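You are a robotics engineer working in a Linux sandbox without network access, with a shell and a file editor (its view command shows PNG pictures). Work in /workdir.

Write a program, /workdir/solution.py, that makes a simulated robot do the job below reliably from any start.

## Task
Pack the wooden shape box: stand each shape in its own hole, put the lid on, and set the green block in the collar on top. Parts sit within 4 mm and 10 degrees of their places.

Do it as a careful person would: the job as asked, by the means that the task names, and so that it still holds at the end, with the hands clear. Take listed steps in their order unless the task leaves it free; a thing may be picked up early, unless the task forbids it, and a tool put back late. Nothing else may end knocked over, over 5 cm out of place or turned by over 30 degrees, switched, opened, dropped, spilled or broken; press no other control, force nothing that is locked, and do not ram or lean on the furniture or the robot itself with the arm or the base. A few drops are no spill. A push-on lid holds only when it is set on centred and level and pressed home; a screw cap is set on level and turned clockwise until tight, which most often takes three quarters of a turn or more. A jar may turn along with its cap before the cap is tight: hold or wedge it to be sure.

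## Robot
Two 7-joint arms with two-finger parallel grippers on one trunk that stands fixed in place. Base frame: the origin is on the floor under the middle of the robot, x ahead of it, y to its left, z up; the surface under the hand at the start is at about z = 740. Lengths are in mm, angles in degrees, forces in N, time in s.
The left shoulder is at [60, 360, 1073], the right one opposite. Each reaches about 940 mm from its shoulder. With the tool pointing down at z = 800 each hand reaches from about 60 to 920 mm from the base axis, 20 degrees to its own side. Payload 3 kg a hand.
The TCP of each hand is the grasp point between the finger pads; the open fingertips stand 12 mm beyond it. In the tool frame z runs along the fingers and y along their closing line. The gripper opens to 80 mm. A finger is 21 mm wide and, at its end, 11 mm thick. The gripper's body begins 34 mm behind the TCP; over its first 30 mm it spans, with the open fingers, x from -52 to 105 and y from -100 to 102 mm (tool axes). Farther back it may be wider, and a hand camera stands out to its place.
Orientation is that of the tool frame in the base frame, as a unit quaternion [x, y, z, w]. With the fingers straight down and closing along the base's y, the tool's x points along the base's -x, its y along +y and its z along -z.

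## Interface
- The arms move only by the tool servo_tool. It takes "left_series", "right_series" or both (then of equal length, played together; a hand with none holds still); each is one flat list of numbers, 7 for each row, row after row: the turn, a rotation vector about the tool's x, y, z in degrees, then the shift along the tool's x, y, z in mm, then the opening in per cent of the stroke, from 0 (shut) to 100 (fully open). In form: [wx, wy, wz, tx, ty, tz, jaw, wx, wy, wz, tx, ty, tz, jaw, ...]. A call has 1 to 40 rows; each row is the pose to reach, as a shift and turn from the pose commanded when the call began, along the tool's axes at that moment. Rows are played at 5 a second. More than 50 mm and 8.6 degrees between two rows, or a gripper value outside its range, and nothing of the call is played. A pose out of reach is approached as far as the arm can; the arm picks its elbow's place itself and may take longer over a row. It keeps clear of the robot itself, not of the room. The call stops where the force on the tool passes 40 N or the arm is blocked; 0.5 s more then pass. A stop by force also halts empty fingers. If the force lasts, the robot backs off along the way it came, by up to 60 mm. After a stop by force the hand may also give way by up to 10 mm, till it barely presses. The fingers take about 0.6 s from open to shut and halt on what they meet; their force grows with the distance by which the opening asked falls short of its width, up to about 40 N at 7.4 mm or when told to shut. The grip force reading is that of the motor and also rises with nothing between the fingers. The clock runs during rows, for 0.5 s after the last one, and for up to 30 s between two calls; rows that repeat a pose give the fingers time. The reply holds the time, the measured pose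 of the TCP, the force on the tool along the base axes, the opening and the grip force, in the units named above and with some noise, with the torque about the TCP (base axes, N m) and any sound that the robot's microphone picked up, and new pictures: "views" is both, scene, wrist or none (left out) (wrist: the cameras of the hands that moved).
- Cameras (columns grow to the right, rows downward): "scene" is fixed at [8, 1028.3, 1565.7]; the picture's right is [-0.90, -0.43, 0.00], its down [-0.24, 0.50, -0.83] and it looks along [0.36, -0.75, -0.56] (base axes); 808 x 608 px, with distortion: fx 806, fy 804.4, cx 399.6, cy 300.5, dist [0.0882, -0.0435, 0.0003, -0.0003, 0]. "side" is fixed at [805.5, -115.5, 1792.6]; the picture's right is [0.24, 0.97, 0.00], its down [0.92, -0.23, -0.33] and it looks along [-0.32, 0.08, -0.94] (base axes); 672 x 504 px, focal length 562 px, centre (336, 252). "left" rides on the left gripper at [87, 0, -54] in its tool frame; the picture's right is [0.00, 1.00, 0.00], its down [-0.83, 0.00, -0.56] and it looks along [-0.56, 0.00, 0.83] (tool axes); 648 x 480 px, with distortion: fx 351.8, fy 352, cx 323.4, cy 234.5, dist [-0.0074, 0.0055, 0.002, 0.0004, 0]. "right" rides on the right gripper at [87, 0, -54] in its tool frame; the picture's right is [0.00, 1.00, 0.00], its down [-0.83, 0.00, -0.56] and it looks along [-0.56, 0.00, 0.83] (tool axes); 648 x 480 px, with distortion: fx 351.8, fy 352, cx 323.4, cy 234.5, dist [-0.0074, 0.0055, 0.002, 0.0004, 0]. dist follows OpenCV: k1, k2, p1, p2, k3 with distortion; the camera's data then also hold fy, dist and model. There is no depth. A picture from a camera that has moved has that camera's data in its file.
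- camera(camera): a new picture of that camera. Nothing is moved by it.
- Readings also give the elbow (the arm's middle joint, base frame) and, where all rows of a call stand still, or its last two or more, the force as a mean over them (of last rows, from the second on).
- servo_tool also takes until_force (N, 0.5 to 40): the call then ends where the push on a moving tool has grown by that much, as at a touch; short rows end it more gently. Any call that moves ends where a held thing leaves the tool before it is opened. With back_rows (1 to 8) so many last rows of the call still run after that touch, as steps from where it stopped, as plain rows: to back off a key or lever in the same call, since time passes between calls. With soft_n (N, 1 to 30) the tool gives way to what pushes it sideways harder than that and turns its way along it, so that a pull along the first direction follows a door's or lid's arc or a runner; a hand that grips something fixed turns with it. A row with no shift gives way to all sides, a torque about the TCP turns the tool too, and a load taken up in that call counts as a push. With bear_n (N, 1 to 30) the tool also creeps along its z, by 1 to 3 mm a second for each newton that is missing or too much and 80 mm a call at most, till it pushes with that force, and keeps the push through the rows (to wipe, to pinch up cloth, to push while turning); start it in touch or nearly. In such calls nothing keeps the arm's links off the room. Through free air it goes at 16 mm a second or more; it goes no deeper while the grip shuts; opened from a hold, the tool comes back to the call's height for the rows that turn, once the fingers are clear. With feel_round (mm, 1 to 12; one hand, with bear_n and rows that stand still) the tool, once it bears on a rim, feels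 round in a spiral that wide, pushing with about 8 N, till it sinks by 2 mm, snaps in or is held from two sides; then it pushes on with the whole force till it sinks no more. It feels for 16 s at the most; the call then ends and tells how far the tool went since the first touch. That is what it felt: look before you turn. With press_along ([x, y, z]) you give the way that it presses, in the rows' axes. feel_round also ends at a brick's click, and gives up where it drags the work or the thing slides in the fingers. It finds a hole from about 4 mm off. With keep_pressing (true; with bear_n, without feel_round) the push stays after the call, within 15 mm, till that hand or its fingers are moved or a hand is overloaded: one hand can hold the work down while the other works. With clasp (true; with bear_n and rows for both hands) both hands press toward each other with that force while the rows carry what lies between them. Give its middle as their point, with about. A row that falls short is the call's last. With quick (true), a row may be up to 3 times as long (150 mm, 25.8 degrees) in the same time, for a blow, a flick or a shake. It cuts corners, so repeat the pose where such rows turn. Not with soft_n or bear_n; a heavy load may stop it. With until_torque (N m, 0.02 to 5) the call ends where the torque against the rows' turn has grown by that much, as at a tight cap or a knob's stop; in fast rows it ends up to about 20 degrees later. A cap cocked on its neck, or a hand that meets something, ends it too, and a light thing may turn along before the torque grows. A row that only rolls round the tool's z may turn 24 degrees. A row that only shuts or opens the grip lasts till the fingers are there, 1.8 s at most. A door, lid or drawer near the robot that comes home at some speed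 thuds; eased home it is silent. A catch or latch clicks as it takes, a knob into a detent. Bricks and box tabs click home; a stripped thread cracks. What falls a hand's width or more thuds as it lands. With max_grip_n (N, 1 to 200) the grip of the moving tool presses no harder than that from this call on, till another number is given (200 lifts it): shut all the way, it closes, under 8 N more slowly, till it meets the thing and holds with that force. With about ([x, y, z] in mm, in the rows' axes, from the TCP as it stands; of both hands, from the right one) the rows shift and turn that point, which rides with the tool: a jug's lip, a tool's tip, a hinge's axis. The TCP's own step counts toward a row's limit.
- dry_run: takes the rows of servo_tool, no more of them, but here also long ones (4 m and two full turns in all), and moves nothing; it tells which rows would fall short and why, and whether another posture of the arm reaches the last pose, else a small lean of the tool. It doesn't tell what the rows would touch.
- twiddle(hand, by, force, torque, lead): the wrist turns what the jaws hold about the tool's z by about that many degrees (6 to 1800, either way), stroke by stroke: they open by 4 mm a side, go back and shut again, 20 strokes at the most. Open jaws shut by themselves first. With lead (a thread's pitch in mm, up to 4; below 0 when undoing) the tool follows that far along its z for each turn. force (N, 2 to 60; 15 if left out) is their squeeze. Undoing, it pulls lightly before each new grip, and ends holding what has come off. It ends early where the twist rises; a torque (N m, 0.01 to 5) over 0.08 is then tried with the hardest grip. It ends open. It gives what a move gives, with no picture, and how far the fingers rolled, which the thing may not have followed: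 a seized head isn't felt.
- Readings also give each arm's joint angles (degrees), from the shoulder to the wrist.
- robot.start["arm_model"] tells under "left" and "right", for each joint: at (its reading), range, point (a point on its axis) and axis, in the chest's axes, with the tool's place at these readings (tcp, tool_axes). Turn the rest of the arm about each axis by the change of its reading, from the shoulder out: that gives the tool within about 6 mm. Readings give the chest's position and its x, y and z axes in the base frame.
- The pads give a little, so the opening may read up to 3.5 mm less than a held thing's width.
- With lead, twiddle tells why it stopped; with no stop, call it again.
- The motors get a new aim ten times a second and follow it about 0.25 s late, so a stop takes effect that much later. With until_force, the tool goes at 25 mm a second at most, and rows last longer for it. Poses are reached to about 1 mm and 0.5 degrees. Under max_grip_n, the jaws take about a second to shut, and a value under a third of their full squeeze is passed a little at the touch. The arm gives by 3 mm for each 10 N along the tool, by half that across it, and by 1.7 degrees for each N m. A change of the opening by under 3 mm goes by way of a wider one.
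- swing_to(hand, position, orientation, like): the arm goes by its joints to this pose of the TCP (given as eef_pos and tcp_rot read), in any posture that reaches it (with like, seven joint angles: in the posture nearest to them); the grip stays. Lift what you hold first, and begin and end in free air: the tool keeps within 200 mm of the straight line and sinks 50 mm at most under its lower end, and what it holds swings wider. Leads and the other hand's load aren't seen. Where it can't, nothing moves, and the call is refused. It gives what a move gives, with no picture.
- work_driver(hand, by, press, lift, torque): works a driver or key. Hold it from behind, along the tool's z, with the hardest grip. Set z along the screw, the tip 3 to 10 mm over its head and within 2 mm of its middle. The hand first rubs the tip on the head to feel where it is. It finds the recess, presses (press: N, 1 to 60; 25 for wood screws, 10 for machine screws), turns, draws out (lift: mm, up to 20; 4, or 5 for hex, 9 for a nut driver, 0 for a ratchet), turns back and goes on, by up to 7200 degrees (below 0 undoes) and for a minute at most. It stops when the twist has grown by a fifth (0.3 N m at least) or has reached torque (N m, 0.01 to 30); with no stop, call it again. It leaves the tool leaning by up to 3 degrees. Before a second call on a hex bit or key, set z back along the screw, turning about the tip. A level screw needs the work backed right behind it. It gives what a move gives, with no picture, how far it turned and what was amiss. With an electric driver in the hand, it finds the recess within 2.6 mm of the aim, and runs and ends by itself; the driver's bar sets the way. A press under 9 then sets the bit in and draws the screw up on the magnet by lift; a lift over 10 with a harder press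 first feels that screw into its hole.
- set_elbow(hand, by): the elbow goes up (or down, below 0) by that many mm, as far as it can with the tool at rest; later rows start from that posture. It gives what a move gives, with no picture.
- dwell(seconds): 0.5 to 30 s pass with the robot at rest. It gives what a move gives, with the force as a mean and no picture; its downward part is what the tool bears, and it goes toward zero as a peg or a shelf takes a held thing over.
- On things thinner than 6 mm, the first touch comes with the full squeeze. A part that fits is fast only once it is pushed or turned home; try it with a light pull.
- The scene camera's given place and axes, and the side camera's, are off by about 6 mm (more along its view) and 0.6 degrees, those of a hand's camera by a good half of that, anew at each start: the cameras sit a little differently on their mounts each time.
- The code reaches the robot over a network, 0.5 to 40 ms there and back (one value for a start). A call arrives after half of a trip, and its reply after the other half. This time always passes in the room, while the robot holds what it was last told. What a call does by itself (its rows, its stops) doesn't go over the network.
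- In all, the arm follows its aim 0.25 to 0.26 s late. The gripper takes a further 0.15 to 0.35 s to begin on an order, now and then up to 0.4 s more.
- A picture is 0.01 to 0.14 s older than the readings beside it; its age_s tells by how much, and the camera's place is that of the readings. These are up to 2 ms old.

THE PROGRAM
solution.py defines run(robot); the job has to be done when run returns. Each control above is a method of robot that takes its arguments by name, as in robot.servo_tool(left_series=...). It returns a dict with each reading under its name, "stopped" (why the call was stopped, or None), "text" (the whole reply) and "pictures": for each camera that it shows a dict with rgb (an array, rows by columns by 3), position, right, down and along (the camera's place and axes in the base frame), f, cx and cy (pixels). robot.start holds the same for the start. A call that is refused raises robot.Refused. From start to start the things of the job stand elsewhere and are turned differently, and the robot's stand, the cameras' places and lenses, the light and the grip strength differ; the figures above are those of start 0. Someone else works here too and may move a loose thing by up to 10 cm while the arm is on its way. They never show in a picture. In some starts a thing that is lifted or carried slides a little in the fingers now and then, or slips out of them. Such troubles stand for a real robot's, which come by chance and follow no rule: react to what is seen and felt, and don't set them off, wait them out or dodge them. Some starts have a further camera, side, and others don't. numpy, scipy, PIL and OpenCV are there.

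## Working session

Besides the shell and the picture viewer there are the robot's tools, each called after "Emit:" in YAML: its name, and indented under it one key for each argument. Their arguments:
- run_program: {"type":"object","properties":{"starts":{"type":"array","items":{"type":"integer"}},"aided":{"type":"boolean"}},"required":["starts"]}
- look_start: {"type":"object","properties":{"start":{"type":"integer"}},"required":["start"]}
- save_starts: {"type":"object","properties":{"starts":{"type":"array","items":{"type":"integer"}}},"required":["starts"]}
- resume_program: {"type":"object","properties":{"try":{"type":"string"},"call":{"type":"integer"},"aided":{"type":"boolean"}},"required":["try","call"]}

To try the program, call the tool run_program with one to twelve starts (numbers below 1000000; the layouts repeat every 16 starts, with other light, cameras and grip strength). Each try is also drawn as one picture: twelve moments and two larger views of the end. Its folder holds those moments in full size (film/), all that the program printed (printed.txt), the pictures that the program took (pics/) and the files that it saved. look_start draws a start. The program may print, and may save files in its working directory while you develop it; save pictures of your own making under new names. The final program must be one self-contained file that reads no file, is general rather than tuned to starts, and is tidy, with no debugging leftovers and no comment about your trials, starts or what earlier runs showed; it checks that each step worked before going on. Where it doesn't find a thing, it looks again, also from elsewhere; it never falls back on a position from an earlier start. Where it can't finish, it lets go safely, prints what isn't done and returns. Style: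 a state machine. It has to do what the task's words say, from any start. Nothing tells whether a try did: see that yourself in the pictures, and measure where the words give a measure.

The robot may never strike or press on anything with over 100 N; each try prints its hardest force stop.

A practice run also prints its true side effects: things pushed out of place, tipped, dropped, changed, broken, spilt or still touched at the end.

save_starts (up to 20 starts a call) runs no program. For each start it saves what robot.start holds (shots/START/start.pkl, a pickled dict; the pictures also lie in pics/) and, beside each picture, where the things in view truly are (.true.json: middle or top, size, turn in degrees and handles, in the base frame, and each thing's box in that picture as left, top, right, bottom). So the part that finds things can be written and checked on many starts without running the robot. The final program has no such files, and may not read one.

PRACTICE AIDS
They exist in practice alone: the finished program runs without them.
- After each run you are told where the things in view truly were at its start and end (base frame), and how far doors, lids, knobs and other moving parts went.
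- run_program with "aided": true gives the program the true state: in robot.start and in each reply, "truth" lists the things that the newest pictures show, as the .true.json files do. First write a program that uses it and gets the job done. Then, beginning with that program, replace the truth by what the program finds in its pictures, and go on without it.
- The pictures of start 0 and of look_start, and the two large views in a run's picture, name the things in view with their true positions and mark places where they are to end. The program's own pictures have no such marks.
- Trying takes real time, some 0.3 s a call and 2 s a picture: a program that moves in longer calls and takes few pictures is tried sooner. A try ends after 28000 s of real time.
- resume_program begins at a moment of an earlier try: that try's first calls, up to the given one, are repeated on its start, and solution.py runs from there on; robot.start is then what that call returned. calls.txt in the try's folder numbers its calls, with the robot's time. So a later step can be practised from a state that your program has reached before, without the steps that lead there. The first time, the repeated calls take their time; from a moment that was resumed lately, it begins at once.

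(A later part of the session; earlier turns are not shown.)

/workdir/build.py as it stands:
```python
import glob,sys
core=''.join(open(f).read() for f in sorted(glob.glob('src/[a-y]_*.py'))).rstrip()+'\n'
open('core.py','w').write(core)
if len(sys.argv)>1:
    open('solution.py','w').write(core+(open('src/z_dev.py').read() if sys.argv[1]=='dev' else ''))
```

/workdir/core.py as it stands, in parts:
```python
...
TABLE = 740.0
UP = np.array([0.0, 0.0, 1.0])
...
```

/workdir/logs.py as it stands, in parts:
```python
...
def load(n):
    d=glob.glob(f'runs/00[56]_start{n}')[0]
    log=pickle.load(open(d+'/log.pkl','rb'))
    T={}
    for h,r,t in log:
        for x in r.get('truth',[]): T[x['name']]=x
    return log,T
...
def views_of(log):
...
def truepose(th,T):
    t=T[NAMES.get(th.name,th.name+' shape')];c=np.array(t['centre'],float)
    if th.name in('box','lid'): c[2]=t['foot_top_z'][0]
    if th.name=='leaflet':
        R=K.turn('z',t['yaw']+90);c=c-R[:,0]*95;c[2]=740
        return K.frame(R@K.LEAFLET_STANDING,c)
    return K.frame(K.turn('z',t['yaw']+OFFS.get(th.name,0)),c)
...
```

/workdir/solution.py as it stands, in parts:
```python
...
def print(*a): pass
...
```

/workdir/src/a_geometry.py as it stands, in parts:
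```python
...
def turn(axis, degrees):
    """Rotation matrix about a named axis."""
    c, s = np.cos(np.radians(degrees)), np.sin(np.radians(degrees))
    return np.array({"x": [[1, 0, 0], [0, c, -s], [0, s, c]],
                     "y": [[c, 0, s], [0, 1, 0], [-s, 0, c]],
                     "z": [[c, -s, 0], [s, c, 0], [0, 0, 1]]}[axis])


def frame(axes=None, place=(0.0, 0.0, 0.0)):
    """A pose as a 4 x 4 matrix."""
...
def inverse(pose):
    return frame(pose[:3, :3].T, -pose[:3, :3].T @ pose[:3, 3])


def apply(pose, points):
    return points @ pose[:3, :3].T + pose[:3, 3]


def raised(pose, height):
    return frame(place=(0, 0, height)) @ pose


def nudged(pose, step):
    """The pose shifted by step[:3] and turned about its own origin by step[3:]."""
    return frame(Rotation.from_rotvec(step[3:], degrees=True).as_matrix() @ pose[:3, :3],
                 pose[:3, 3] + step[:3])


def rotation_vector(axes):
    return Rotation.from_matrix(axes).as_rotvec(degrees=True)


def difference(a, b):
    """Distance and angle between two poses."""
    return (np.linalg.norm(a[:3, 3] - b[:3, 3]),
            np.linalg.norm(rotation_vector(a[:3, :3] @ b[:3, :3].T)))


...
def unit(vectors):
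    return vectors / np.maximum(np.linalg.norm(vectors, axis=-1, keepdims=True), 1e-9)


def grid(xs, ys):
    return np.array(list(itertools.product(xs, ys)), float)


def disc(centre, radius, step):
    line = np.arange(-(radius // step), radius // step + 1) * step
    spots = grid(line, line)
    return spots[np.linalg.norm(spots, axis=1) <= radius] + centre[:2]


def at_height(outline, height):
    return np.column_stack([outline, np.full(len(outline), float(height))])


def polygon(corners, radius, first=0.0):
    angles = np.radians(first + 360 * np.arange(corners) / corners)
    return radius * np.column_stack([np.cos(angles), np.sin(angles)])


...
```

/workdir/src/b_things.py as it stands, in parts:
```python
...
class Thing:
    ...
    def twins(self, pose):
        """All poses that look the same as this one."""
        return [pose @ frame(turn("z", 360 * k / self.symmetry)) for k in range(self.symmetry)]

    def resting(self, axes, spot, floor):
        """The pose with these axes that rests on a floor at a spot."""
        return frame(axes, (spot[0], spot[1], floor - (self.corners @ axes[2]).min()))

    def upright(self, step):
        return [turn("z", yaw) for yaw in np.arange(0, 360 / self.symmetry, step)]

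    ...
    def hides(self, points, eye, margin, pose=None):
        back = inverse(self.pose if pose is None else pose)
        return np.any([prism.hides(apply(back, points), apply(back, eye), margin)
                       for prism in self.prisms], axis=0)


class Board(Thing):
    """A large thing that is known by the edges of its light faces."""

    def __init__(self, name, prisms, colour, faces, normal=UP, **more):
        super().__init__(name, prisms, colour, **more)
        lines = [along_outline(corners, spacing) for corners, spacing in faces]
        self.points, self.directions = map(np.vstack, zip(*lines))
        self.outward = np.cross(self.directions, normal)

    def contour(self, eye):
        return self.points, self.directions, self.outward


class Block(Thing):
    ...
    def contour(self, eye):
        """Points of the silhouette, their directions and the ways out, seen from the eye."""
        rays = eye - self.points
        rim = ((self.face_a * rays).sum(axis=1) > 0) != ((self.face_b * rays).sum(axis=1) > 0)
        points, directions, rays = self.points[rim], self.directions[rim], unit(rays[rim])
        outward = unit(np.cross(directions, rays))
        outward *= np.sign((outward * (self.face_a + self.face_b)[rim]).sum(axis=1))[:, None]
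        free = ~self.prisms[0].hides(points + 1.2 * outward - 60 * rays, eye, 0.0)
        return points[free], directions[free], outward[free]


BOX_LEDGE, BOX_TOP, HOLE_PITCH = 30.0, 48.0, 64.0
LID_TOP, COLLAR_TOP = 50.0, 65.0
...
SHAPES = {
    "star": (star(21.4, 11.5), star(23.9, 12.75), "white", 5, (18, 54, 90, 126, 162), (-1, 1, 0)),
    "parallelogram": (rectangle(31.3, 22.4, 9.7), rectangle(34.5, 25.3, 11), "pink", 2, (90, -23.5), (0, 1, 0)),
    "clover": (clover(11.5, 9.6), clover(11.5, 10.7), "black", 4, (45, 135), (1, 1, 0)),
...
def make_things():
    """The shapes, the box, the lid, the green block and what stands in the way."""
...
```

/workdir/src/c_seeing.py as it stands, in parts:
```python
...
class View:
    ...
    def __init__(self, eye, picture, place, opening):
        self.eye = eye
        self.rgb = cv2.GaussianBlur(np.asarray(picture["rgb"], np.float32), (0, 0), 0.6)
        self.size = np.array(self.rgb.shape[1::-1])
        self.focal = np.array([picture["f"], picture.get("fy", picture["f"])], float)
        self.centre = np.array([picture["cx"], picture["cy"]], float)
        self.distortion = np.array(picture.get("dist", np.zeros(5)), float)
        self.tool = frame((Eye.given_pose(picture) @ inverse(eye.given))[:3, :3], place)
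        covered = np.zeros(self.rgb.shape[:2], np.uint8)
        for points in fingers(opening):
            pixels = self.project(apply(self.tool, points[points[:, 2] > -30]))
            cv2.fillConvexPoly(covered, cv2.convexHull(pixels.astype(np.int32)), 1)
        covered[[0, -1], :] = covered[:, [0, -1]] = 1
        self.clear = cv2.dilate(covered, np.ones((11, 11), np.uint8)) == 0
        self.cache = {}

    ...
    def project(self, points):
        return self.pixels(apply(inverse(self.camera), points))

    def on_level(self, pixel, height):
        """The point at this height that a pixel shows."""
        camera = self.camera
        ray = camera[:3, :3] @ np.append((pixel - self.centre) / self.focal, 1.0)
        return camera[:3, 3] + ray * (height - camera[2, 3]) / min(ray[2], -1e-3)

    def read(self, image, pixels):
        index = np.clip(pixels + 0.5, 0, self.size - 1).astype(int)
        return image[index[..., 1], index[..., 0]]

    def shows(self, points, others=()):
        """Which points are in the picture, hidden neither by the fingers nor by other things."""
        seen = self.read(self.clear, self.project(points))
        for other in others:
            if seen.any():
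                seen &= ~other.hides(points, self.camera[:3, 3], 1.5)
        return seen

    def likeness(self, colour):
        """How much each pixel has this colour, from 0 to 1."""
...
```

View /workdir/v/a.png

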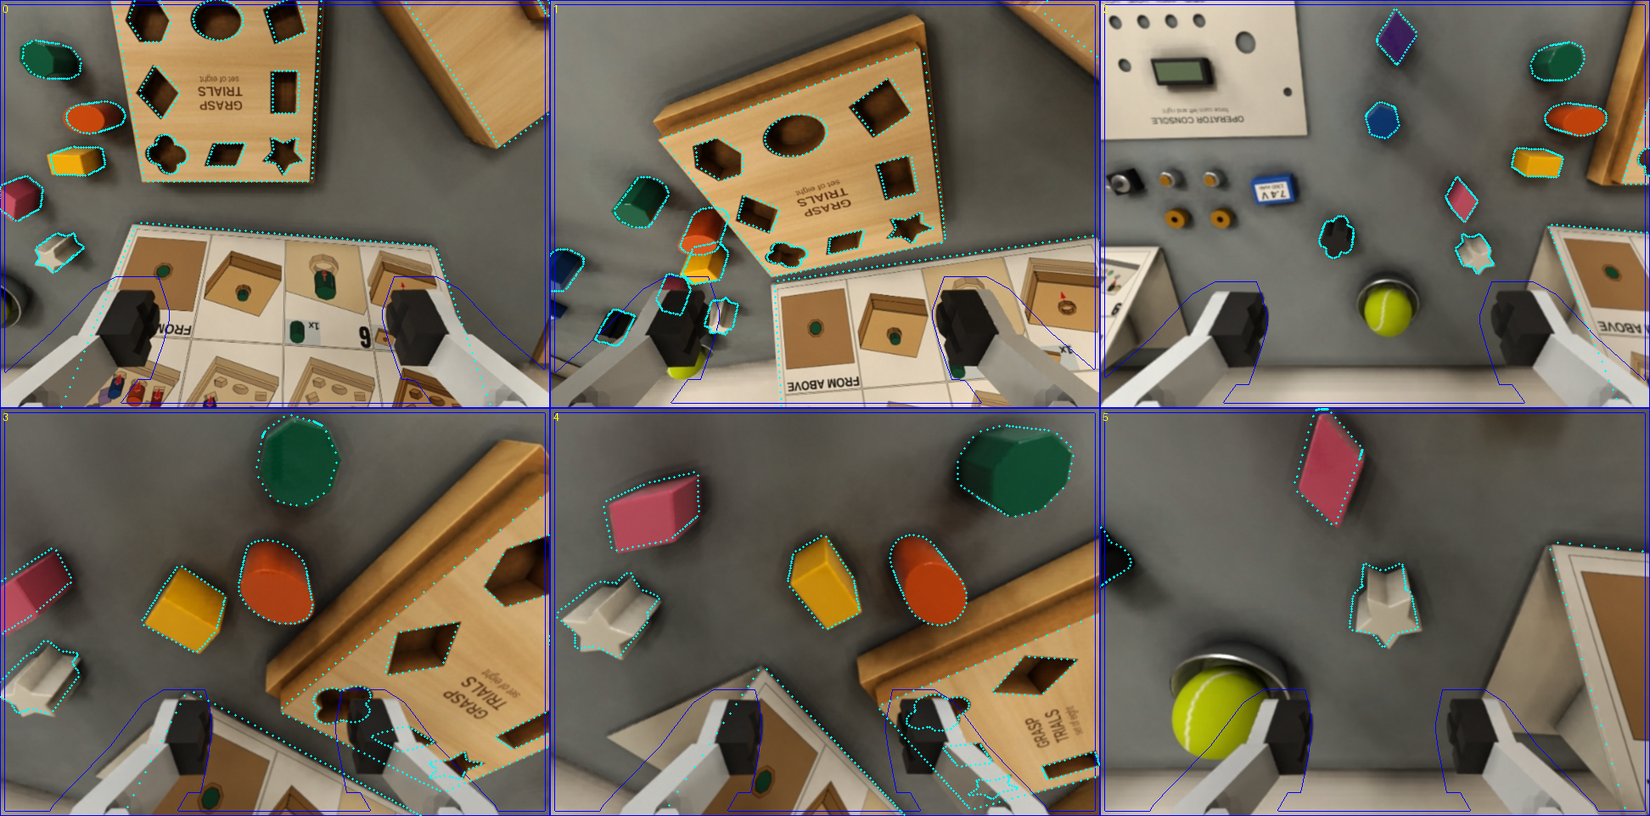

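```bash
cd /workdir; python3 - <<'E'
s=open('src/b_things.py').read()
s=s.replace('''faces, normal=UP, **more):''','''faces, **more):''')
s=s.replace('''        self.outward = np.cross(self.directions, normal)
''','')
s=s.replace('''        return self.points, self.directions, self.outward
''','''        return self.points, self.directions
''')
s=s.replace('''"""A large thing that is known by the edges of its light faces."""''','''"""A large thing that is known by its light faces, whose edges run counter-clockwise round them."""''')
a=s.index('        """Points of the silhouette');b=s.index('BOX_LEDGE, BOX_TOP')
s=s[:a]+'''        """Points of the silhouette seen from the eye, with their directions counter-clockwise."""
        rays = self.points - eye
        rim = ((self.face_a * rays).sum(axis=1) < 0) != ((self.face_b * rays).sum(axis=1) < 0)
        points, directions, rays = self.points[rim], self.directions[rim], unit(rays[rim])
        outward = unit(np.cross(rays, directions))
        sense = np.sign((outward * (self.face_a + self.face_b)[rim]).sum(axis=1))[:, None]
        free = ~self.prisms[0].hides(points + 1.2 * sense * outward + 60 * rays, eye, 0.0)
        return points[free], (sense * directions)[free]


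'''+s[b:]
s=s.replace('''"white",
                    [(page, 8.0)], normal=unit(np.array([-265.0, 142.0, 0.0])))''','''"white", [(page, 8.0)])''')
open('src/b_things.py','w').write(s)
s=open('src/c_seeing.py').read()
s=s.replace("self.camera[:3, 3], 1.5)","self.camera[:3, 3], 0.5)")
s=s.rstrip()+'''

    def slopes(self, thing, blur):
        """Per pixel, how well an edge of this thing fits: two channels by tone, two by direction alone."""
        key = (thing.colour, isinstance(thing, Block), blur)
        if key not in self.cache:
            gx, gy = (cv2.Sobel(np.log(self.rgb / self.eye.grey + 0.3), -1, *d, scale=1 / 8) for d in ((1, 0), (0, 1)))
            if isinstance(thing, Block):
                tone = self.likeness(thing.colour)
                tx, ty = (cv2.Sobel(tone, -1, *d, scale=0.6 / 8) for d in ((1, 0), (0, 1)))
                xx, xy, yy = ((a * b).sum(axis=2) for a, b in ((gx, gx), (gx, gy), (gy, gy)))
                directed = np.dstack([xx - yy, 2 * xy]) / (xx + yy + 0.003)[..., None]
                toned = np.dstack([tx, ty]) / np.sqrt(tx * tx + ty * ty + 0.003)[..., None]
                maps = np.dstack([toned, directed]) / 2
            else:
                tx, ty = gx[..., 0], gy[..., 0]
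                maps = np.dstack([tx, ty, 0 * tx, 0 * tx]) / np.sqrt(tx * tx + ty * ty + 0.002)[..., None]
            maps = cv2.GaussianBlur(maps * self.clear[..., None], (0, 0), blur) * np.hypot(1, blur / 1.8)
            self.cache[key] = np.dstack([maps, np.ones_like(tx)]).astype(np.float32) * self.clear[..., None]
        return self.cache[key]

    def contour(self, thing, pose):
        """The thing's contour in its own frame, and its directions in the camera's."""
        relative = inverse(self.camera) @ pose
        points, directions = thing.contour(inverse(relative)[:3, 3])
        return points, directions @ relative[:3, :3].T

    def forget(self):
        self.cache.clear()


def scan(thing, views, poses, shifts, step, others=(), most=70):
    """Try every pose with every level shift; give the best score and its pose."""
    best = (-np.inf, None)
    for pose in poses:
        total, count = np.zeros(len(shifts)), np.zeros(len(shifts))
        for view in views:
            back = inverse(view.camera)
            own, directions = view.contour(thing, pose)
            keep = np.unique(np.linspace(0, len(own) - 1, most).astype(int))
            points = apply(pose, own[keep])
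            seen = view.shows(points, others) if others else np.ones(len(keep), bool)
            local = apply(back, points[seen]) + (shifts @ back[:3, :2].T)[:, None]
            normals = unit(np.cross(local, directions[keep[seen]])[..., :2])
            nx, ny = normals[..., 0], normals[..., 1]
            blur = max(1, round(0.5 * step * view.focal[0] / max(view.camera[2, 3] - pose[2, 3], 60)))
            found = view.read(view.slopes(thing, blur), view.pixels(local))
            total += (found[..., 2] * (nx * nx - ny * ny) + found[..., 3] * 2 * nx * ny
                      - found[..., 0] * nx - found[..., 1] * ny).sum(axis=1)
            count += found[..., 4].sum(axis=1)
        scores = total / (count + 0.3 * most)
        if scores.max() > best[0]:
            best = (scores.max(), frame(place=(*shifts[scores.argmax()], 0)) @ pose)
    return best


@dataclass
class Edges:
    """Where a view shows the edges that belong to points of a thing."""
    view: View
    points: np.ndarray
    pixels: np.ndarray
    normals: np.ndarray
    expected: int

    def gaps(self, pose):
        return ((self.pixels - self.view.project(apply(pose, self.points))) * self.normals).sum(axis=1)


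def find_edges(view, thing, pose, reach, others=()):
    """Look for the thing's edges up to so many pixels across its expected contour."""
    own, directions = view.contour(thing, pose)
    seen = view.shows(apply(pose, own), others)
    if isinstance(thing, Board):
        seen &= ~thing.hides(apply(pose, own), view.camera[:3, 3], -0.8, pose)
    if not seen.any():
        return Edges(view, np.zeros((0, 3)), np.zeros((0, 2)), np.zeros((0, 2)), 0)
    local = apply(inverse(view.camera) @ pose, own[seen])
    pixels, normals = view.pixels(local), unit(np.cross(local, directions[seen])[:, :2])
    steps = np.arange(-reach - 3, reach + 3.1, 0.5)
    lines = (pixels[:, None] + normals[:, None] * steps[:, None]).astype(np.float32)
    profile = cv2.remap(view.rgb, lines, None, cv2.INTER_CUBIC, borderMode=cv2.BORDER_REPLICATE)
    slope = 2 * gaussian_filter1d(profile / view.eye.grey.mean(), 1.2, axis=1, order=1)
    if isinstance(thing, Board):
        strength, trust = -slope[..., 0], 1.0
    else:
        tone = cv2.remap(view.likeness(thing.colour), lines, None, cv2.INTER_LINEAR)
        strength = np.linalg.norm(slope, axis=2)
        trust = 0.15 + np.maximum(np.roll(tone, 5, axis=1) - np.roll(tone, -5, axis=1), 0)
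    before, after = np.roll(strength, 1, axis=1), np.roll(strength, -1, axis=1)
    peaks = (strength > before) & (strength >= after) & (strength > 0.025) & (np.abs(steps) <= reach)
    merit = peaks * np.abs(strength) ** 0.7 * trust / (1 + (steps / reach) ** 2)
    rows = np.flatnonzero(merit.max(axis=1) > 0)
    index = (rows, merit[rows].argmax(axis=1))
    offset = steps[index[1]] + 0.25 * (before - after)[index] / (before - 2 * strength + after)[index]
    return Edges(view, own[seen][rows], pixels[rows] + normals[rows] * offset[:, None], normals[rows], len(local))


def adjust(edges, pose, expected, spread, noise, axes=np.eye(3), eye=None):
    """The pose that best explains the edges; with an eye, its mount is corrected as well.

    The spread tells how far the pose may be from the expected one, along and about the axes.
    """
    both = np.kron(np.eye(2), axes)
    size = 12 if eye else 6
    belief = np.diag(1 / np.append(spread, [4, 4, 4, 0.6, 0.6, 0.6])[:size] ** 2)
    belief[:6, :6] = both @ belief[:6, :6] @ both.T
    for _ in range(8 if eye else 4):
        off = np.append(expected[:3, 3] - pose[:3, 3], rotation_vector(expected[:3, :3] @ pose[:3, :3].T))
        if eye:
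            back = inverse(eye.mount) @ eye.given
            off = np.concatenate([off, back[:3, 3], rotation_vector(back[:3, :3])])
        matrix, pull = belief.copy(), belief @ off
        for part in edges:
            camera, points, gaps = part.view.camera, apply(pose, part.points), part.gaps(pose)
            local = apply(inverse(camera), points)
            inward = -(part.normals * local[:, :2]).sum(axis=1) / local[:, 2]
            by_camera = np.column_stack([part.normals, inward]) * part.view.focal[0] / local[:, 2:]
            by_base = by_camera @ camera[:3, :3].T
            rows = np.hstack([by_base, np.radians(np.cross(points - pose[:3, 3], by_base)),
                              -by_camera, -np.radians(np.cross(local, by_camera))])[:, :size]
            weighted = rows.T / (1 + (gaps / noise) ** 2) / max(noise, 0.7) ** 2
            matrix += weighted @ rows
            pull += weighted @ gaps
        step = np.linalg.solve(matrix, pull)
        pose = nudged(pose, step[:6])
        if eye:
            eye.mount = eye.mount @ nudged(np.eye(4), step[6:])
    return pose


@dataclass
class Match:
    """A pose with the share of the visible contour that supports it."""
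    pose: np.ndarray
    support: float
    points: int


STANDING = (15, 15, 1.0, 0.3, 0.3, 15)
FREE = (15, 15, 15, 15, 15, 15)


def fit(thing, views, pose, spread, others=(), reaches=(6, 4, 2.5, 2), axes=np.eye(3), expected=None):
    """Refine a pose on the edges that the views show."""
    expected = pose if expected is None else expected
    for reach in reaches:
        edges = [find_edges(view, thing, pose, reach, others) for view in views]
        pose = adjust(edges, pose, expected, spread, max(0.5, reach / 4), axes)
    points = sum(part.expected for part in edges)
    close = sum((np.abs(part.gaps(pose)) < 1.2).sum() for part in edges)
    return Match(pose, close / max(points, 1), points)


def filling(block, views, pose, others=()):
    """How much more of the block's colour there is inside its silhouette than just outside."""
    inside, outside = [], []
    for view in views:
        own, directions = view.contour(block, pose)
        local = apply(inverse(view.camera) @ pose, own)
        outward = unit(np.cross(local, directions))
        seen = view.shows(apply(pose, own), others)
        tone = view.likeness(block.colour)
        inside += [view.read(tone, view.pixels(local - depth * outward))[seen] for depth in (2, 5, 9)]
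        outside += [view.read(tone, view.pixels(local + depth * outward))[seen] for depth in (3, 6)]
    inside, outside = np.concatenate(inside), np.concatenate(outside)
    return inside.mean() - outside.mean() if len(inside) else 0.0


'''
open('src/c_seeing.py','w').write(s)
E
python3 build.py; cat > t7.py <<'E'
from logs import *
import time,sys
def calib(box,V,pose,eye):
    ms=[K.fit(box,[v],K.scan(box,[v],[pose@K.frame(K.turn('z',a)) for a in(-2,0,2)],K.disc(np.zeros(2),12,2),2)[1],(15,15,8,1,1,5)) for v in V]
    ed=[K.find_edges(v,box,m.pose,2) for v,m in zip(V,ms)]
    p=K.adjust(ed,pose,pose,(20,20,6,.7,.7,5),3,eye=eye)
    for _ in range(2):
        ed=[K.find_edges(v,box,p,2) for v in V]
        p=K.adjust(ed,p,pose,(20,20,6,.7,.7,5),.5,eye=eye)
    return p,ms,ed
if __name__=='__main__':
  out={}
  for n in range(17,33):
    log,T=load(n);eyes,V=views_of(log)
    sh,box,lid,blk,leaf,ball=K.make_things()
    for h in eyes:
        t0=time.time()
        tp=truepose(box,T)
        p,ms,ed=calib(box,[v for v in V if v.hand==h and v.tag=='cal'],tp,eyes[h])
        d=K.inverse(eyes[h].given)@eyes[h].mount
        out[n,h]=(eyes[h].mount,p)
        print(n,h[0],'sup',min(m.support for m in ms).round(2),'res',np.array([1.48*np.median(abs(e.gaps(p))) for e in ed]),'box',np.r_[p[:3,3]-tp[:3,3],K.rotation_vector(p[:3,:3]@tp[:3,:3].T)].round(1),'mnt',np.r_[d[:3,3],K.rotation_vector(d[:3,:3])].round(1))
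  pickle.dump(out,open('cal.pkl','wb'))
E
python3 t7.py
```

```text
17 l sup 1.0 res [0.13 0.13 0.09 0.09] box [ 0.2  0.2  0.4 -0.  -0.   0.1] mnt [ 0.6 -0.6 -0.6 -0.1  0.4 -0. ]
17 r sup 1.0 res [0.24 0.28 0.25 0.25] box [ 0.2  0.4  0.4  0.1 -0.1 -0.1] mnt [-1.7  0.5 -1.9  0.3  0.1  0.3]
18 l sup 0.48 res [0.5  0.34 0.43 0.38] box [ 0.1  0.  -0.3 -0.  -0.   0.1] mnt [-1.3  2.5 -5.1 -0.2 -0.  -0.2]
18 r sup 0.96 res [0.1  0.13 0.11 0.11] box [ 0.1 -0.1  0.2  0.   0.  -0.1] mnt [-1.5  0.3 -1.1 -0.   0.3 -0.4]
19 l sup 1.0 res [0.46 0.3  0.3  0.32] box [-0.3  0.4 -0.4  0.1  0.3 -0.3] mnt [ 1.2  0.2 -0.6  0.3  0.2  0.4]
19 r sup 1.0 res [0.23 0.26 0.21 0.22] box [ 0.2  0.  -0.2  0.1 -0.1  0.1] mnt [ 2.  -1.4 -4.  -0.1  0.2 -0.3]
20 l sup 0.32 res [0.53 0.48 0.5  0.43] box [ 0.   0.4  0.   0.1 -0.  -0.3] mnt [  0.5   5.  -11.8  -0.1   0.1  -0. ]
20 r sup 1.0 res [0.21 0.3  0.25 0.22] box [ 0.   0.4 -0.6  0.1 -0.1  0.2] mnt [-1.6 -1.6  6.2 -0.1  0.3 -0.1]
21 l sup 1.0 res [0.22 0.37 0.36 0.14] box [-0.3  0.5 -0.2  0.2  0.1 -0.4] mnt [-1.7  0.7  1.3 -0.3 -0.   0.2]
21 r sup 1.0 res [0.4  0.31 0.44 0.41] box [ 0.5 -0.6 -0.   0.1 -0.3 -0.4] mnt [ 2.1  0.9  2.5 -0.4 -0.2  0.5]
22 l sup 1.0 res [0.2  0.19 0.25 0.17] box [-0.4  0.2 -0.6 -0.1  0.1 -0. ] mnt [-3.8 -2.2  2.8  0.2  0.1 -0. ]
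22 r sup 1.0 res [0.23 0.21 0.24 0.24] box [-0.3  0.2 -0.8  0.   0.1 -0. ] mnt [ 0.1 -2.9 -4.6 -0.4 -0.   0. ]
23 l sup 1.0 res [0.17 0.14 0.19 0.12] box [-0.4  0.4  0.3  0.1  0.1 -0.2] mnt [ 3.9 -3.7  2.6  0.1 -0.1  0.1]
23 r sup 0.97 res [0.24 0.26 0.35 0.25] box [-0.2  0.2  0.8 -0.   0.2 -0. ] mnt [ 3.5 -1.6 -1.4  0.1  0.2  0.1]
24 l sup 1.0 res [0.2  0.16 0.15 0.16] box [-0.2  0.3 -0.   0.  -0.1 -0.3] mnt [-1.9  4.1  2.6 -0.2  0.1  0. ]
24 r sup 1.0 res [0.33 0.28 0.37 0.33] box [-0.3  0.3 -0.4  0.   0.1  0.1] mnt [ 3.9 -0.1  2.5 -0.1  0.3 -0.5]
25 l sup 1.0 res [0.13 0.14 0.2  0.13] box [-0.3  0.2 -0.6 -0.   0.   0.1] mnt [ 1.9 -1.3 -1.   0.   0.1  0.1]
25 r sup 1.0 res [0.12 0.12 0.15 0.15] box [-0.2  0.2 -0.   0.   0.   0.2] mnt [-0.2 -0.7 -1.9 -0.1 -0.2 -0.1]
26 l sup 1.0 res [0.5  0.37 0.43 0.29] box [0.4 0.5 0.3 0.1 0.2 0.3] mnt [-3.1  0.4  3.9  0.1  0.1  0. ]
26 r sup 1.0 res [0.47 0.37 0.44 0.44] box [ 1.1  0.3  1.6  0.  -0.1 -0.3] mnt [ 2.4 -1.8 -0.3  0.  -0.   0.5]
27 l sup 1.0 res [0.12 0.08 0.1  0.09] box [ 0.1  0.2 -0.1  0.  -0.1 -0.1] mnt [ 0.5 -1.7  2.   0.1 -0.2  0.2]
27 r sup 1.0 res [0.37 0.33 0.42 0.4 ] box [ 0.2  0.3 -0.1  0.  -0.1  0. ] mnt [-0.3  0.2  3.2 -0.2 -0.  -0.1]
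28 l sup 1.0 res [0.36 0.27 0.32 0.26] box [-0.1 -0.2 -0.4 -0.1  0.  -0.3] mnt [ 2.6  1.1 -0.1 -0.   0.   0.6]
28 r sup 1.0 res [0.15 0.14 0.18 0.17] box [-0.  -0.2 -0.4 -0.1  0.   0. ] mnt [-1.   0.5 -2.5 -0.  -0.3  0.6]
29 l sup 1.0 res [0.33 0.33 0.27 0.26] box [-0.2 -0.1 -0.3 -0.1 -0.  -0.1] mnt [ 0.8  1.2 -3.8 -0.2 -0.1  0. ]
29 r sup 1.0 res [0.36 0.28 0.32 0.33] box [-0.4 -0.1  0.3 -0.1  0.  -0. ] mnt [-1.4  2.   1.3  0.2  0.1  0.1]
30 l sup 1.0 res [0.36 0.28 0.34 0.3 ] box [ 0.2  0.5 -0.4  0.1 -0.  -0. ] mnt [ 2.6  2.4  3.9 -0.5  0.2  0. ]
30 r sup 0.99 res [0.17 0.26 0.22 0.18] box [ 0.1  0.5 -0.3  0.  -0.   0. ] mnt [-3.1 -1.9 -0.2 -0.2 -0.1  0.1]
31 l sup 1.0 res [0.27 0.38 0.22 0.21] box [-0.1  0.2  0.3  0.1  0.1 -0.7] mnt [-3.5 -0.4 -0.4  0.3 -0.4  0.5]
31 r sup 1.0 res [0.15 0.22 0.2  0.19] box [ 0.1 -0.4 -0.8 -0.1 -0.  -0.1] mnt [-1.   0.8  2.9 -0.3  0.2 -0.2]
32 l sup 1.0 res [0.16 0.16 0.17 0.13] box [ 0.1  0.1  0.5  0.   0.  -0.1] mnt [-3.5  1.3  0.3  0.2 -0.5  0.1]
32 r sup 1.0 res [0.19 0.17 0.25 0.21] box [ 0.2  0.1  0.4  0.  -0.1 -0.4] mnt [-1.9  2.9  2.1 -0.2 -0.1  0.5]
```

```bash
cd /workdir; cat > t8.py <<'E'
from logs import *
from scipy.optimize import least_squares
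cal=pickle.load(open('cal.pkl','rb'))
for n in (18,19,20,21,26,27,30):
    log,T=load(n);eyes,V=views_of(log)
    sh,box,lid,blk,leaf,ball=K.make_things()
    for h in eyes:
        m0,p=cal[n,h];eyes[h].mount=m0
        W=[v for v in V if v.hand==h and v.tag=='cal']
        ed=[K.find_edges(v,box,p,2) for v in W]
        f0,c0,d0=W[0].focal.copy(),W[0].centre.copy(),W[0].distortion.copy()
        def res(x):
            x=np.r_[x,np.zeros(17-len(x))]
            eyes[h].mount=m0@K.nudged(np.eye(4),x[6:12])
            for v in W: v.focal=f0*(1+x[13]/100);v.centre=c0+x[14:16];v.distortion=d0+[x[16]/100,0,0,0,0]
            return np.hstack([e.gaps(K.nudged(p,x[:6]))-x[12] for e in ed]+[x*.01])
        o=[]
        for k in(12,13,17):
            s=least_squares(res,np.zeros(k),loss='soft_l1',f_scale=.3);o.append(1.48*np.median(abs(s.fun)))
            if k==13: b=s.x[12]
        res(np.zeros(12))
        own=[np.median(e.gaps(K.fit(box,[e.view],p,K.FREE,reaches=(2,2)).pose)) for e in ed]
        print(n,h[0],np.array(o),'bias %.2f'%b,s.x[12:],s.x[6:9],f0.round(0),d0[:2])
E
python3 t8.py
```

```text
18 l [0.41 0.15 0.15] bias 0.30 [ 0.31 -0.17 -0.62 -0.4  -0.25] [-0.28 -0.1   0.3 ] [352. 352.] [-0.01  0.01]
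18 r [0.11 0.11 0.1 ] bias -0.00 [-0.    0.14 -0.28 -0.04  0.16] [-0.08 -0.11 -0.41] [352. 352.] [-0.01  0.01]
19 l [0.34 0.34 0.3 ] bias 0.10 [ 0.1  -1.35 -0.05 -1.16  0.49] [0.16 0.29 2.68] [352. 352.] [-0.01  0.01]
19 r [0.23 0.18 0.15] bias 0.15 [ 0.15 -0.39 -0.25 -1.89 -0.41] [-0.07 -0.41  0.94] [352. 352.] [-0.01  0.01]
20 l [0.48 0.15 0.14] bias 0.35 [ 0.35 -0.73 -0.06 -1.43  0.01] [-0.07 -0.14  1.38] [352. 352.] [-0.01  0.01]
20 r [0.23 0.16 0.14] bias 0.17 [ 0.18 -0.32 -0.72 -1.63 -0.21] [-0.22 -0.32  0.65] [352. 352.] [-0.01  0.01]
21 l [0.25 0.25 0.24] bias 0.05 [ 0.06 -1.59 -1.3  -2.83  0.37] [-0.83  0.29  3.07] [352. 352.] [-0.01  0.01]
21 r [0.39 0.35 0.26] bias 0.18 [ 0.18  0.05  0.93 -2.2  -0.7 ] [ 0.25 -0.56  0.1 ] [352. 352.] [-0.01  0.01]
26 l [0.39 0.37 0.32] bias 0.18 [ 0.18 -1.01 -1.82 -0.44  0.41] [-0.5   0.4   1.87] [352. 352.] [-0.01  0.01]
26 r [0.43 0.19 0.18] bias 0.32 [ 0.32 -0.51  0.1  -0.17  0.1 ] [-0.01  0.1   1.04] [352. 352.] [-0.01  0.01]
27 l [0.1  0.1  0.09] bias -0.01 [-0.01 -0.13 -0.5  -0.55  0.28] [-0.14 -0.02  0.17] [352. 352.] [-0.01  0.01]
27 r [0.38 0.16 0.16] bias 0.28 [ 0.28 -0.57  0.15 -0.21  0.  ] [0.1  0.09 1.  ] [352. 352.] [-0.01  0.01]
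30 l [0.32 0.13 0.12] bias 0.23 [ 0.24 -0.41 -0.32 -0.63 -0.11] [-0.12 -0.08  0.79] [352. 352.] [-0.01  0.01]
30 r [0.21 0.12 0.11] bias 0.15 [ 0.15 -0.43 -0.21 -1.31 -0.04] [-0.08 -0.3   0.85] [352. 352.] [-0.01  0.01]
```

```bash
cd /workdir; cat > t8.py <<'E'
from logs import *
from scipy.optimize import least_squares
cal=pickle.load(open('cal.pkl','rb'))
for n in (18,19,20,21,26,27):
    log,T=load(n);eyes,V=views_of(log)
    sh,box,lid,blk,leaf,ball=K.make_things()
    raw={id(v):r['pictures'][h]['rgb'] for v,(h,r,t) in zip(V,[e for e in log[1:] if e[0] in e[1]['pictures']])}
    for h in eyes:
      m0,p=cal[n,h];o=[]
      for gam in (1,1.6,2.2):
        eyes[h].mount=m0
        W=[v for v in V if v.hand==h and v.tag=='cal']
        for v in W: v.rgb=cv2.GaussianBlur((raw[id(v)].astype(np.float32)/100)**gam*100,(0,0),.6)
        ed=[K.find_edges(v,box,p,2) for v in W]
        def res(x):
            eyes[h].mount=m0@K.nudged(np.eye(4),x[6:12])
            return np.hstack([e.gaps(K.nudged(p,x[:6]))-x[12] for e in ed]+[x*.01])
        s=least_squares(res,np.zeros(13),loss='soft_l1',f_scale=.3);o+=[1.48*np.median(abs(s.fun)),s.x[12]]
      own=[]
      for e in ed:
          q=K.fit(box,[e.view],p,K.FREE,reaches=(2,2)).pose;own.append(1.48*np.median(abs(e.gaps(q)-np.median(e.gaps(q)))))
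      print(n,h[0],np.array(o),np.array(own))
E
python3 t8.py
```

```text
18 l [ 0.15  0.3   0.13  0.06  0.14 -0.12] [0.15 0.11 0.11 0.11]
18 r [ 0.11 -0.    0.12 -0.09  0.13 -0.16] [0.14 0.14 0.13 0.15]
19 l [ 0.34  0.1   0.33 -0.05  0.33 -0.16] [0.11 0.1  0.11 0.09]
19 r [ 0.18  0.15  0.17 -0.02  0.19 -0.15] [0.11 0.12 0.11 0.12]
20 l [ 0.15  0.35  0.13  0.08  0.13 -0.12] [0.13 0.1  0.11 0.1 ]
20 r [ 0.16  0.17  0.16 -0.    0.17 -0.14] [0.11 0.13 0.1  0.12]
21 l [ 0.25  0.05  0.26 -0.08  0.27 -0.18] [0.13 0.11 0.12 0.11]
21 r [ 0.35  0.18  0.36 -0.01  0.36 -0.16] [0.12 0.11 0.1  0.12]
26 l [ 0.37  0.18  0.37 -0.02  0.36 -0.17] [0.11 0.1  0.1  0.1 ]
26 r [ 0.19  0.32  0.17  0.05  0.17 -0.16] [0.11 0.11 0.12 0.12]
27 l [ 0.1  -0.01  0.1  -0.09  0.12 -0.16] [0.13 0.12 0.12 0.13]
27 r [ 0.16  0.28  0.14  0.04  0.14 -0.14] [0.12 0.12 0.12 0.14]
```

```bash
cd /workdir; python3 - <<'E'
s=open('src/c_seeing.py').read()
s=s.replace('''        self.rgb = cv2.GaussianBlur(np.asarray(picture["rgb"], np.float32), (0, 0), 0.6)
''','''        raw = np.asarray(picture["rgb"], np.float32)
        self.light = cv2.GaussianBlur(raw * raw, (0, 0), 0.6)
        self.rgb = np.sqrt(self.light)
''')
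s=s.replace('''    profile = cv2.remap(view.rgb, lines, None, cv2.INTER_CUBIC, borderMode=cv2.BORDER_REPLICATE)
    slope = 2 * gaussian_filter1d(profile / view.eye.grey.mean(), 1.2, axis=1, order=1)
''','''    profile = cv2.remap(view.light, lines, None, cv2.INTER_CUBIC, borderMode=cv2.BORDER_REPLICATE)
    profile /= view.eye.grey.mean() ** 2
    slope = gaussian_filter1d(profile, 1.2, axis=1, order=1)
    level = np.sqrt(np.abs(gaussian_filter1d(profile.max(axis=2), 2.5, axis=1)) + 0.02)
''')
s=s.replace('''(strength > 0.025) &''','''(strength > 0.025 * level) &''').replace("np.abs(strength) ** 0.7","np.abs(strength / level) ** 0.7")
s=s.replace('''    def forget(self):
        self.cache.clear()
''','''    def blobs(self, colour, most):
        """Pixels at the middles of block-sized patches of a colour, the clearest first."""
        tone = cv2.resize(self.likeness(colour) * self.clear, None, fx=0.25, fy=0.25, interpolation=cv2.INTER_AREA)
        size = 2.2 * self.focal[0] / max(self.camera[2, 3] - TABLE - 20, 80)
        response = cv2.GaussianBlur(tone, (0, 0), size) - cv2.GaussianBlur(tone, (0, 0), 2.5 * size)
        rows, columns = np.nonzero((response == cv2.dilate(response, np.ones((9, 9)))) & (response > 0.1))
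        order = np.argsort(-response[rows, columns])[:most]
        return np.column_stack([columns, rows])[order] * 4 + 1.5
''')
open('src/c_seeing.py','w').write(s)
E
cat > src/d_finding.py <<'E'
# ---------------------------------------------------------------------------- finding

def turned_by(pose, angles):
    return [frame(turn("z", angle) @ pose[:3, :3], pose[:3, 3]) for angle in angles]


def track(thing, views, pose, radius, others=(), spread=STANDING):
    """Find a thing again near a pose."""
    step = max(1.5, radius / 8)
    swing = np.degrees(step / thing.radius) * np.arange(-3, 4)
    _, pose = scan(thing, views, turned_by(pose, swing), disc(np.zeros(2), radius, step), step, others)
    return fit(thing, views, pose, spread, others)


def find_board(board, views, attitudes, spots, probes, others=(), floor=TABLE):
    """Search spots for a board; probes are points of it that have its colour."""
    anchor = spots.mean(axis=0)
    votes = np.zeros(len(spots))
    for view in views:
        points = apply(frame(attitudes[0]), probes) + at_height(spots, floor)[:, None]
        votes += view.read(view.likeness(board.colour) * view.clear, view.project(points)).mean(axis=1)
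    spots = spots[votes > 0.25]
    if not len(spots):
        return None
    poses = [board.resting(axes, anchor, floor) for axes in attitudes]
    _, pose = scan(board, views, poses, spots - anchor, 8, most=56)
    return track(board, views, pose, 12, others, (15, 15, 4, 0.7, 0.7, 15))


def calibrate(eye, views, box):
    """Correct the camera's mount on views of the box; give the box as that hand sees it."""
    pose = box.pose
    for radius in (14, 4):
        edges = []
        for view in views:
            starts = [start for lift in (-radius, 0, radius) for start in turned_by(raised(pose, lift / 2), (-2, 0, 2))]
            _, start = scan(box, [view], starts, disc(np.zeros(2), radius, 2), 2)
            match = fit(box, [view], start, (15, 15, 8, 1, 1, 5))
            if match.support > 0.6:
                edges.append(find_edges(view, box, match.pose, 2))
        for noise in (4, 0.6):
            pose = adjust(edges, pose, box.pose, (20, 20, 6, 0.7, 0.7, 5), noise, eye=eye)
    return fit(box, views, pose, STANDING, reaches=(2,))


def best_views(views, spot, others, most):
    """The nearest views that show a spot."""
    probes = spot + np.vstack([np.eye(3), -np.eye(3)]) * 14
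    good = [view for view in views if view.shows(probes, others).sum() >= 4]
    return sorted(good, key=lambda view: np.linalg.norm(view.camera[:3, 3] - spot))[:most]


def quality(block, views, match, others):
    """From 0 to 1, how surely a match is the block."""
    fill = filling(block, views, match.pose, others)
    return match.support * np.clip(fill / 0.4, 0, 1) * min(1, match.points / 30)


def block_spots(block, views, floor, others):
    """Places where patches of the block's colour could stand on a floor."""
    spots = []
    for view in views:
        for pixel in view.blobs(block.colour, 4):
            spot = view.on_level(pixel, floor + 21)
            if (np.linalg.norm(spot[:2]) < 1100 and view.shows(spot[None], others)[0]
                    and all(np.linalg.norm(spot - known) > 10 for known in spots)):
                spots.append(spot)
    return spots


def find_block(block, views, spots, attitudes, floor, others):
    """The best match of a block resting in one of these attitudes near one of the spots."""
    tries = []
    for spot in spots:
        near = best_views(views, spot, others, 3)
        if near:
            poses = [block.resting(axes, spot, floor) for axes in attitudes]
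            tries.append((*scan(block, near, poses, disc(np.zeros(2), 15, 2.5), 2.5, others, 40), near))
    best = (0.0, None)
    for _, pose, near in sorted(tries, key=lambda entry: -entry[0])[:3]:
        match = track(block, near, pose, 3, others)
        score = quality(block, near, match, others)
        if score > best[0]:
            best = (score, match.pose)
    return best


E
python3 build.py; python3 t7.py | awk '{print $1,$2,$4}' | tr '\n' ';'; cat > t9.py <<'E'
from logs import *
import time,sys
from multiprocessing import Pool
def err(th,p,T):
    if p is None: return 'NONE'
    t=truepose(th,T);d=min(((K.difference(q,t)) for q in th.twins(p)),key=lambda d:d[1]);return '%.1f/%.1f'%d
def one(n):
    log,T=load(n);eyes,V=views_of(log)
    sh,box,lid,blk,leaf,ball=K.make_things()
    S=[v for v in V if v.tag=='survey'];t0=time.time();o=[str(n)]
    m=K.find_board(box,S[:3],box.upright(5),K.grid(np.arange(300,900,8),np.arange(-300,600,8)),K.at_height(K.polygon(4,22),48))
    box.pose=m.pose;o+=['box',err(box,m.pose,T),'%.2f'%m.support];t1=time.time()
    for h in eyes:
        m=K.calibrate(eyes[h],[v for v in V if v.hand==h and v.tag=='cal'],box);o+=['%.2f'%m.support]
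    box.pose=m.pose;t2=time.time()
    sp=K.grid(np.arange(200,950,8),np.arange(-500,800,8));sp=sp[np.linalg.norm(sp-box.pose[:2,3],axis=1)>190]
    m=K.find_board(lid,S,lid.upright(4),sp,K.at_height(K.polygon(8,70),50),[box]);lid.pose=m.pose;o+=['lid',err(lid,m.pose,T),'%.2f'%m.support];t3=time.time()
    sp=K.grid(np.arange(box.pose[0,3]+100,1000,8),np.arange(-300,600,8))
    pr=np.array([[142*s,265*s,z] for s in(.02,.04) for z in np.linspace(-200,200,9)])
    m=K.find_board(leaf,S,[K.turn('z',a)@K.LEAFLET_STANDING for a in sorted(np.arange(-24,25,2.),key=abs)],sp,pr,[box,lid]);leaf.pose=m.pose;o+=['leaf',err(leaf,m.pose,T),'%.2f'%m.support];t4=time.time()
    big=[box,lid,leaf];W=[v for v in V if v.tag in('survey','cal')]
    for b in sh+[blk]:
        spots=K.block_spots(b,S,740,big)
        q,p=K.find_block(b,W,spots,b.upright(7.5),740,big);o+=['|',b.name[:2],str(len(spots)),err(b,p,T),'%.2f'%q]
    return ' '.join(o)+' t %.0f %.0f %.0f %.0f %.0f'%(t1-t0,t2-t1,t3-t2,t4-t3,time.time()-t4)
if __name__=='__main__':
    cv2.setNumThreads(1)
    with Pool(2) as p:
        for s in p.imap(one,[int(a) for a in sys.argv[1:]] or range(17,33)): print(s)
E
OMP_NUM_THREADS=1 python3 t9.py
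```

```text
17 l 1.0;17 r 1.0;18 l 0.46;18 r 0.96;19 l 1.0;19 r 1.0;20 l 0.35;20 r 1.0;21 l 1.0;21 r 1.0;22 l 1.0;22 r 1.0;23 l 1.0;23 r 0.98;24 l 1.0;24 r 1.0;25 l 1.0;25 r 1.0;26 l 1.0;26 r 1.0;27 l 1.0;27 r 1.0;28 l 1.0;28 r 1.0;29 l 1.0;29 r 1.0;30 l 1.0;30 r 0.99;31 l 1.0;31 r 1.0;32 l 1.0;32 r 1.0;17 box 2.8/0.3 1.00 1.00 1.00 lid 0.6/0.5 1.00 leaf 6.1/1.5 1.00 | st 9 2.5/1.5 0.87 | pa 2 1.2/1.0 0.92 | cl 17 0.4/0.9 0.82 | re 4 1.8/0.4 0.89 | di 2 0.6/1.2 0.77 | sq 2 0.9/0.7 1.00 | ov 4 1.5/0.3 0.93 | he 4 0.7/1.1 0.98 | gr 3 1.5/1.5 0.88 t 11 2 6 6 21
18 box 7.7/0.2 0.98 1.00 0.99 lid 1.0/1.0 0.80 leaf 4.0/0.6 0.99 | st 12 2.4/0.5 0.93 | pa 2 2.1/0.7 0.86 | cl 19 1.4/3.3 0.66 | re 4 1.0/1.1 0.93 | di 2 1.3/0.5 0.85 | sq 3 1.1/0.3 0.87 | ov 2 0.7/0.3 0.87 | he 3 0.5/0.2 0.97 | gr 1 1.3/2.3 0.85 t 9 2 7 5 23
19 box 2.6/0.2 1.00 1.00 1.00 lid 349.0/10.3 0.70 leaf 4.2/1.4 0.87 | st 9 2.2/0.5 0.52 | pa 1 0.9/2.3 0.74 | cl 19 0.8/0.5 0.97 | re 4 0.7/0.3 0.82 | di 2 1.7/1.7 0.79 | sq 4 0.2/0.1 0.73 | ov 3 0.5/0.3 0.85 | he 5 1.9/0.2 0.87 | gr 2 0.9/0.9 0.79 t 9 2 5 4 24
20 box 13.9/0.4 0.72 1.00 1.00 lid 298.0/13.1 0.69 leaf 4.3/1.8 0.97 | st 13 3.2/0.5 0.76 | pa 1 1.0/0.9 0.86 | cl 14 0.6/0.6 0.65 | re 3 0.9/0.8 0.85 | di 1 0.8/0.2 0.93 | sq 1 1.5/0.5 0.88 | ov 2 1.8/0.4 0.66 | he 3 1.0/1.9 0.72 | gr 2 1.0/4.5 0.83 t 10 2 6 7 17
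21 box 4.8/0.5 1.00 1.00 1.00 lid 0.1/0.7 0.84 leaf 4.7/0.8 0.66 | st 8 3.7/0.2 0.96 | pa 2 2.1/0.3 0.92 | cl 18 1.8/1.5 0.72 | re 3 2.2/1.1 0.86 | di 1 0.6/1.3 0.59 | sq 3 1.5/0.9 0.71 | ov 3 4.1/0.4 0.75 | he 2 1.7/1.5 0.82 | gr 1 0.7/0.2 0.80 t 11 3 8 3 16
22 box 5.6/0.2 0.99 1.00 1.00 lid 1.2/0.3 1.00 leaf 4.4/1.3 1.00 | st 6 3.5/0.6 0.65 | pa 1 1.7/2.1 1.00 | cl 17 0.5/0.2 0.83 | re 2 1.0/0.8 0.90 | di 1 2.0/0.7 0.85 | sq 4 1.1/1.0 0.90 | ov 5 1.7/0.2 0.88 | he 2 1.2/0.3 0.81 | gr 2 1.7/5.2 0.88 t 16 3 10 6 16
23 box 5.4/0.2 1.00 1.00 1.00 lid 0.9/0.6 0.92 leaf 3.5/0.5 0.99 | st 9 2.5/0.5 0.95 | pa 1 1.1/0.3 0.89 | cl 17 0.9/1.5 0.74 | re 4 1.4/0.6 0.90 | di 2 2.4/0.3 0.78 | sq 1 1.9/1.2 0.92 | ov 1 1.1/0.9 0.84 | he 3 1.1/1.1 0.90 | gr 1 0.4/4.2 0.86 t 9 2 5 5 17
24 box 6.7/0.6 0.92 1.00 1.00 lid 0.3/0.4 0.88 leaf 4.2/0.3 0.95 | st 10 2.4/0.3 0.82 | pa 1 0.9/0.2 0.98 | cl 17 0.9/0.8 0.75 | re 2 1.1/0.5 0.77 | di 1 1.0/0.4 0.82 | sq 1 1.5/0.3 0.70 | ov 4 1.2/1.5 0.80 | he 2 0.8/0.7 0.72 | gr 2 1.6/11.4 0.83 t 11 2 8 7 14
25 box 3.4/0.2 0.98 1.00 1.00 lid 1.6/0.5 0.94 leaf 4.7/1.3 1.00 | st 13 3.8/0.2 0.91 | pa 1 0.8/0.4 0.91 | cl 18 0.8/0.6 0.82 | re 4 0.4/0.9 0.98 | di 2 0.6/0.2 0.93 | sq 2 0.5/0.2 1.00 | ov 2 1.0/0.3 0.79 | he 4 1.2/1.3 0.87 | gr 3 0.6/2.2 0.76 t 10 2 6 6 17
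26 box 5.7/0.5 0.79 1.00 1.00 lid 1.8/0.5 1.00 leaf 4.3/0.9 0.81 | st 14 2.6/0.6 0.62 | pa 1 2.4/0.4 0.70 | cl 18 6.6/0.1 0.75 | re 3 2.9/0.4 0.66 | di 1 7.4/16.1 0.38 | sq 3 1.6/0.9 0.71 | ov 2 1.3/3.4 0.66 | he 4 2.7/3.8 0.70 | gr 1 4.3/4.0 0.95 t 8 2 5 6 20
27 box 3.6/0.4 0.95 1.00 1.00 lid 0.3/0.4 0.98 leaf 8.3/0.4 0.99 | st 6 1.9/0.3 0.80 | pa 1 1.2/0.4 0.75 | cl 19 1.1/0.7 0.83 | re 3 0.7/0.7 0.95 | di 1 1.1/0.5 0.80 | sq 5 0.6/0.6 0.90 | ov 6 0.3/1.4 0.94 | he 3 0.9/0.5 0.85 | gr 1 1.0/1.7 0.84 t 12 2 8 4 18
28 box 3.7/0.5 0.96 1.00 1.00 lid 2.0/0.6 0.83 leaf 5.0/1.5 1.00 | st 8 3.5/0.8 0.70 | pa 2 3.3/1.1 0.68 | cl 16 0.8/1.6 0.74 | re 2 0.7/0.9 0.90 | di 2 0.4/0.4 0.83 | sq 4 0.7/1.1 0.74 | ov 5 0.8/2.4 0.77 | he 4 0.3/0.3 0.90 | gr 1 1.5/2.6 0.86 t 13 2 10 5 18
29 box 5.7/0.2 1.00 1.00 1.00 lid 0.9/0.4 0.93 leaf 4.6/1.6 0.98 | st 11 2.4/0.2 0.81 | pa 1 0.9/0.5 0.72 | cl 18 0.9/0.3 0.80 | re 5 0.8/0.6 0.84 | di 2 0.6/0.4 0.77 | sq 2 1.2/0.1 0.81 | ov 1 0.8/0.8 0.85 | he 3 0.8/2.3 0.96 | gr 1 0.8/1.3 0.83 t 9 2 5 4 20
30 box 8.1/0.6 1.00 1.00 1.00 lid 0.5/0.3 0.93 leaf 4.3/1.0 1.00 | st 11 2.2/0.7 0.81 | pa 3 0.5/0.3 0.94 | cl 17 1.3/0.7 0.83 | re 3 0.2/1.3 1.00 | di 1 1.1/0.4 0.81 | sq 1 0.4/0.4 0.90 | ov 2 0.3/0.3 0.91 | he 3 1.0/0.2 0.89 | gr 3 1.7/4.1 0.89 t 10 2 6 6 20
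31 box 5.8/0.2 0.88 1.00 1.00 lid 3.3/1.0 0.66 leaf 7.8/0.5 0.96 | st 12 2.6/0.5 0.82 | pa 1 0.8/0.3 0.77 | cl 19 0.8/0.3 0.67 | re 3 1.7/0.3 0.78 | di 3 2.2/2.2 0.81 | sq 2 4.9/3.1 0.71 | ov 3 1.2/0.3 0.85 | he 4 2.5/1.3 0.75 | gr 1 2.1/0.1 0.80 t 9 2 6 2 27
32 box 6.5/0.4 0.96 1.00 1.00 lid 0.6/0.4 0.94 leaf 3.9/0.6 0.83 | st 10 2.2/1.5 0.75 | pa 3 1.1/1.1 0.88 | cl 16 1.5/0.8 0.81 | re 3 1.4/5.3 0.77 | di 2 0.6/0.5 0.75 | sq 3 2.2/1.0 0.69 | ov 4 1.1/2.1 0.80 | he 3 0.9/1.5 0.85 | gr 1 1.0/1.8 0.85 t 14 3 10 4 19
```

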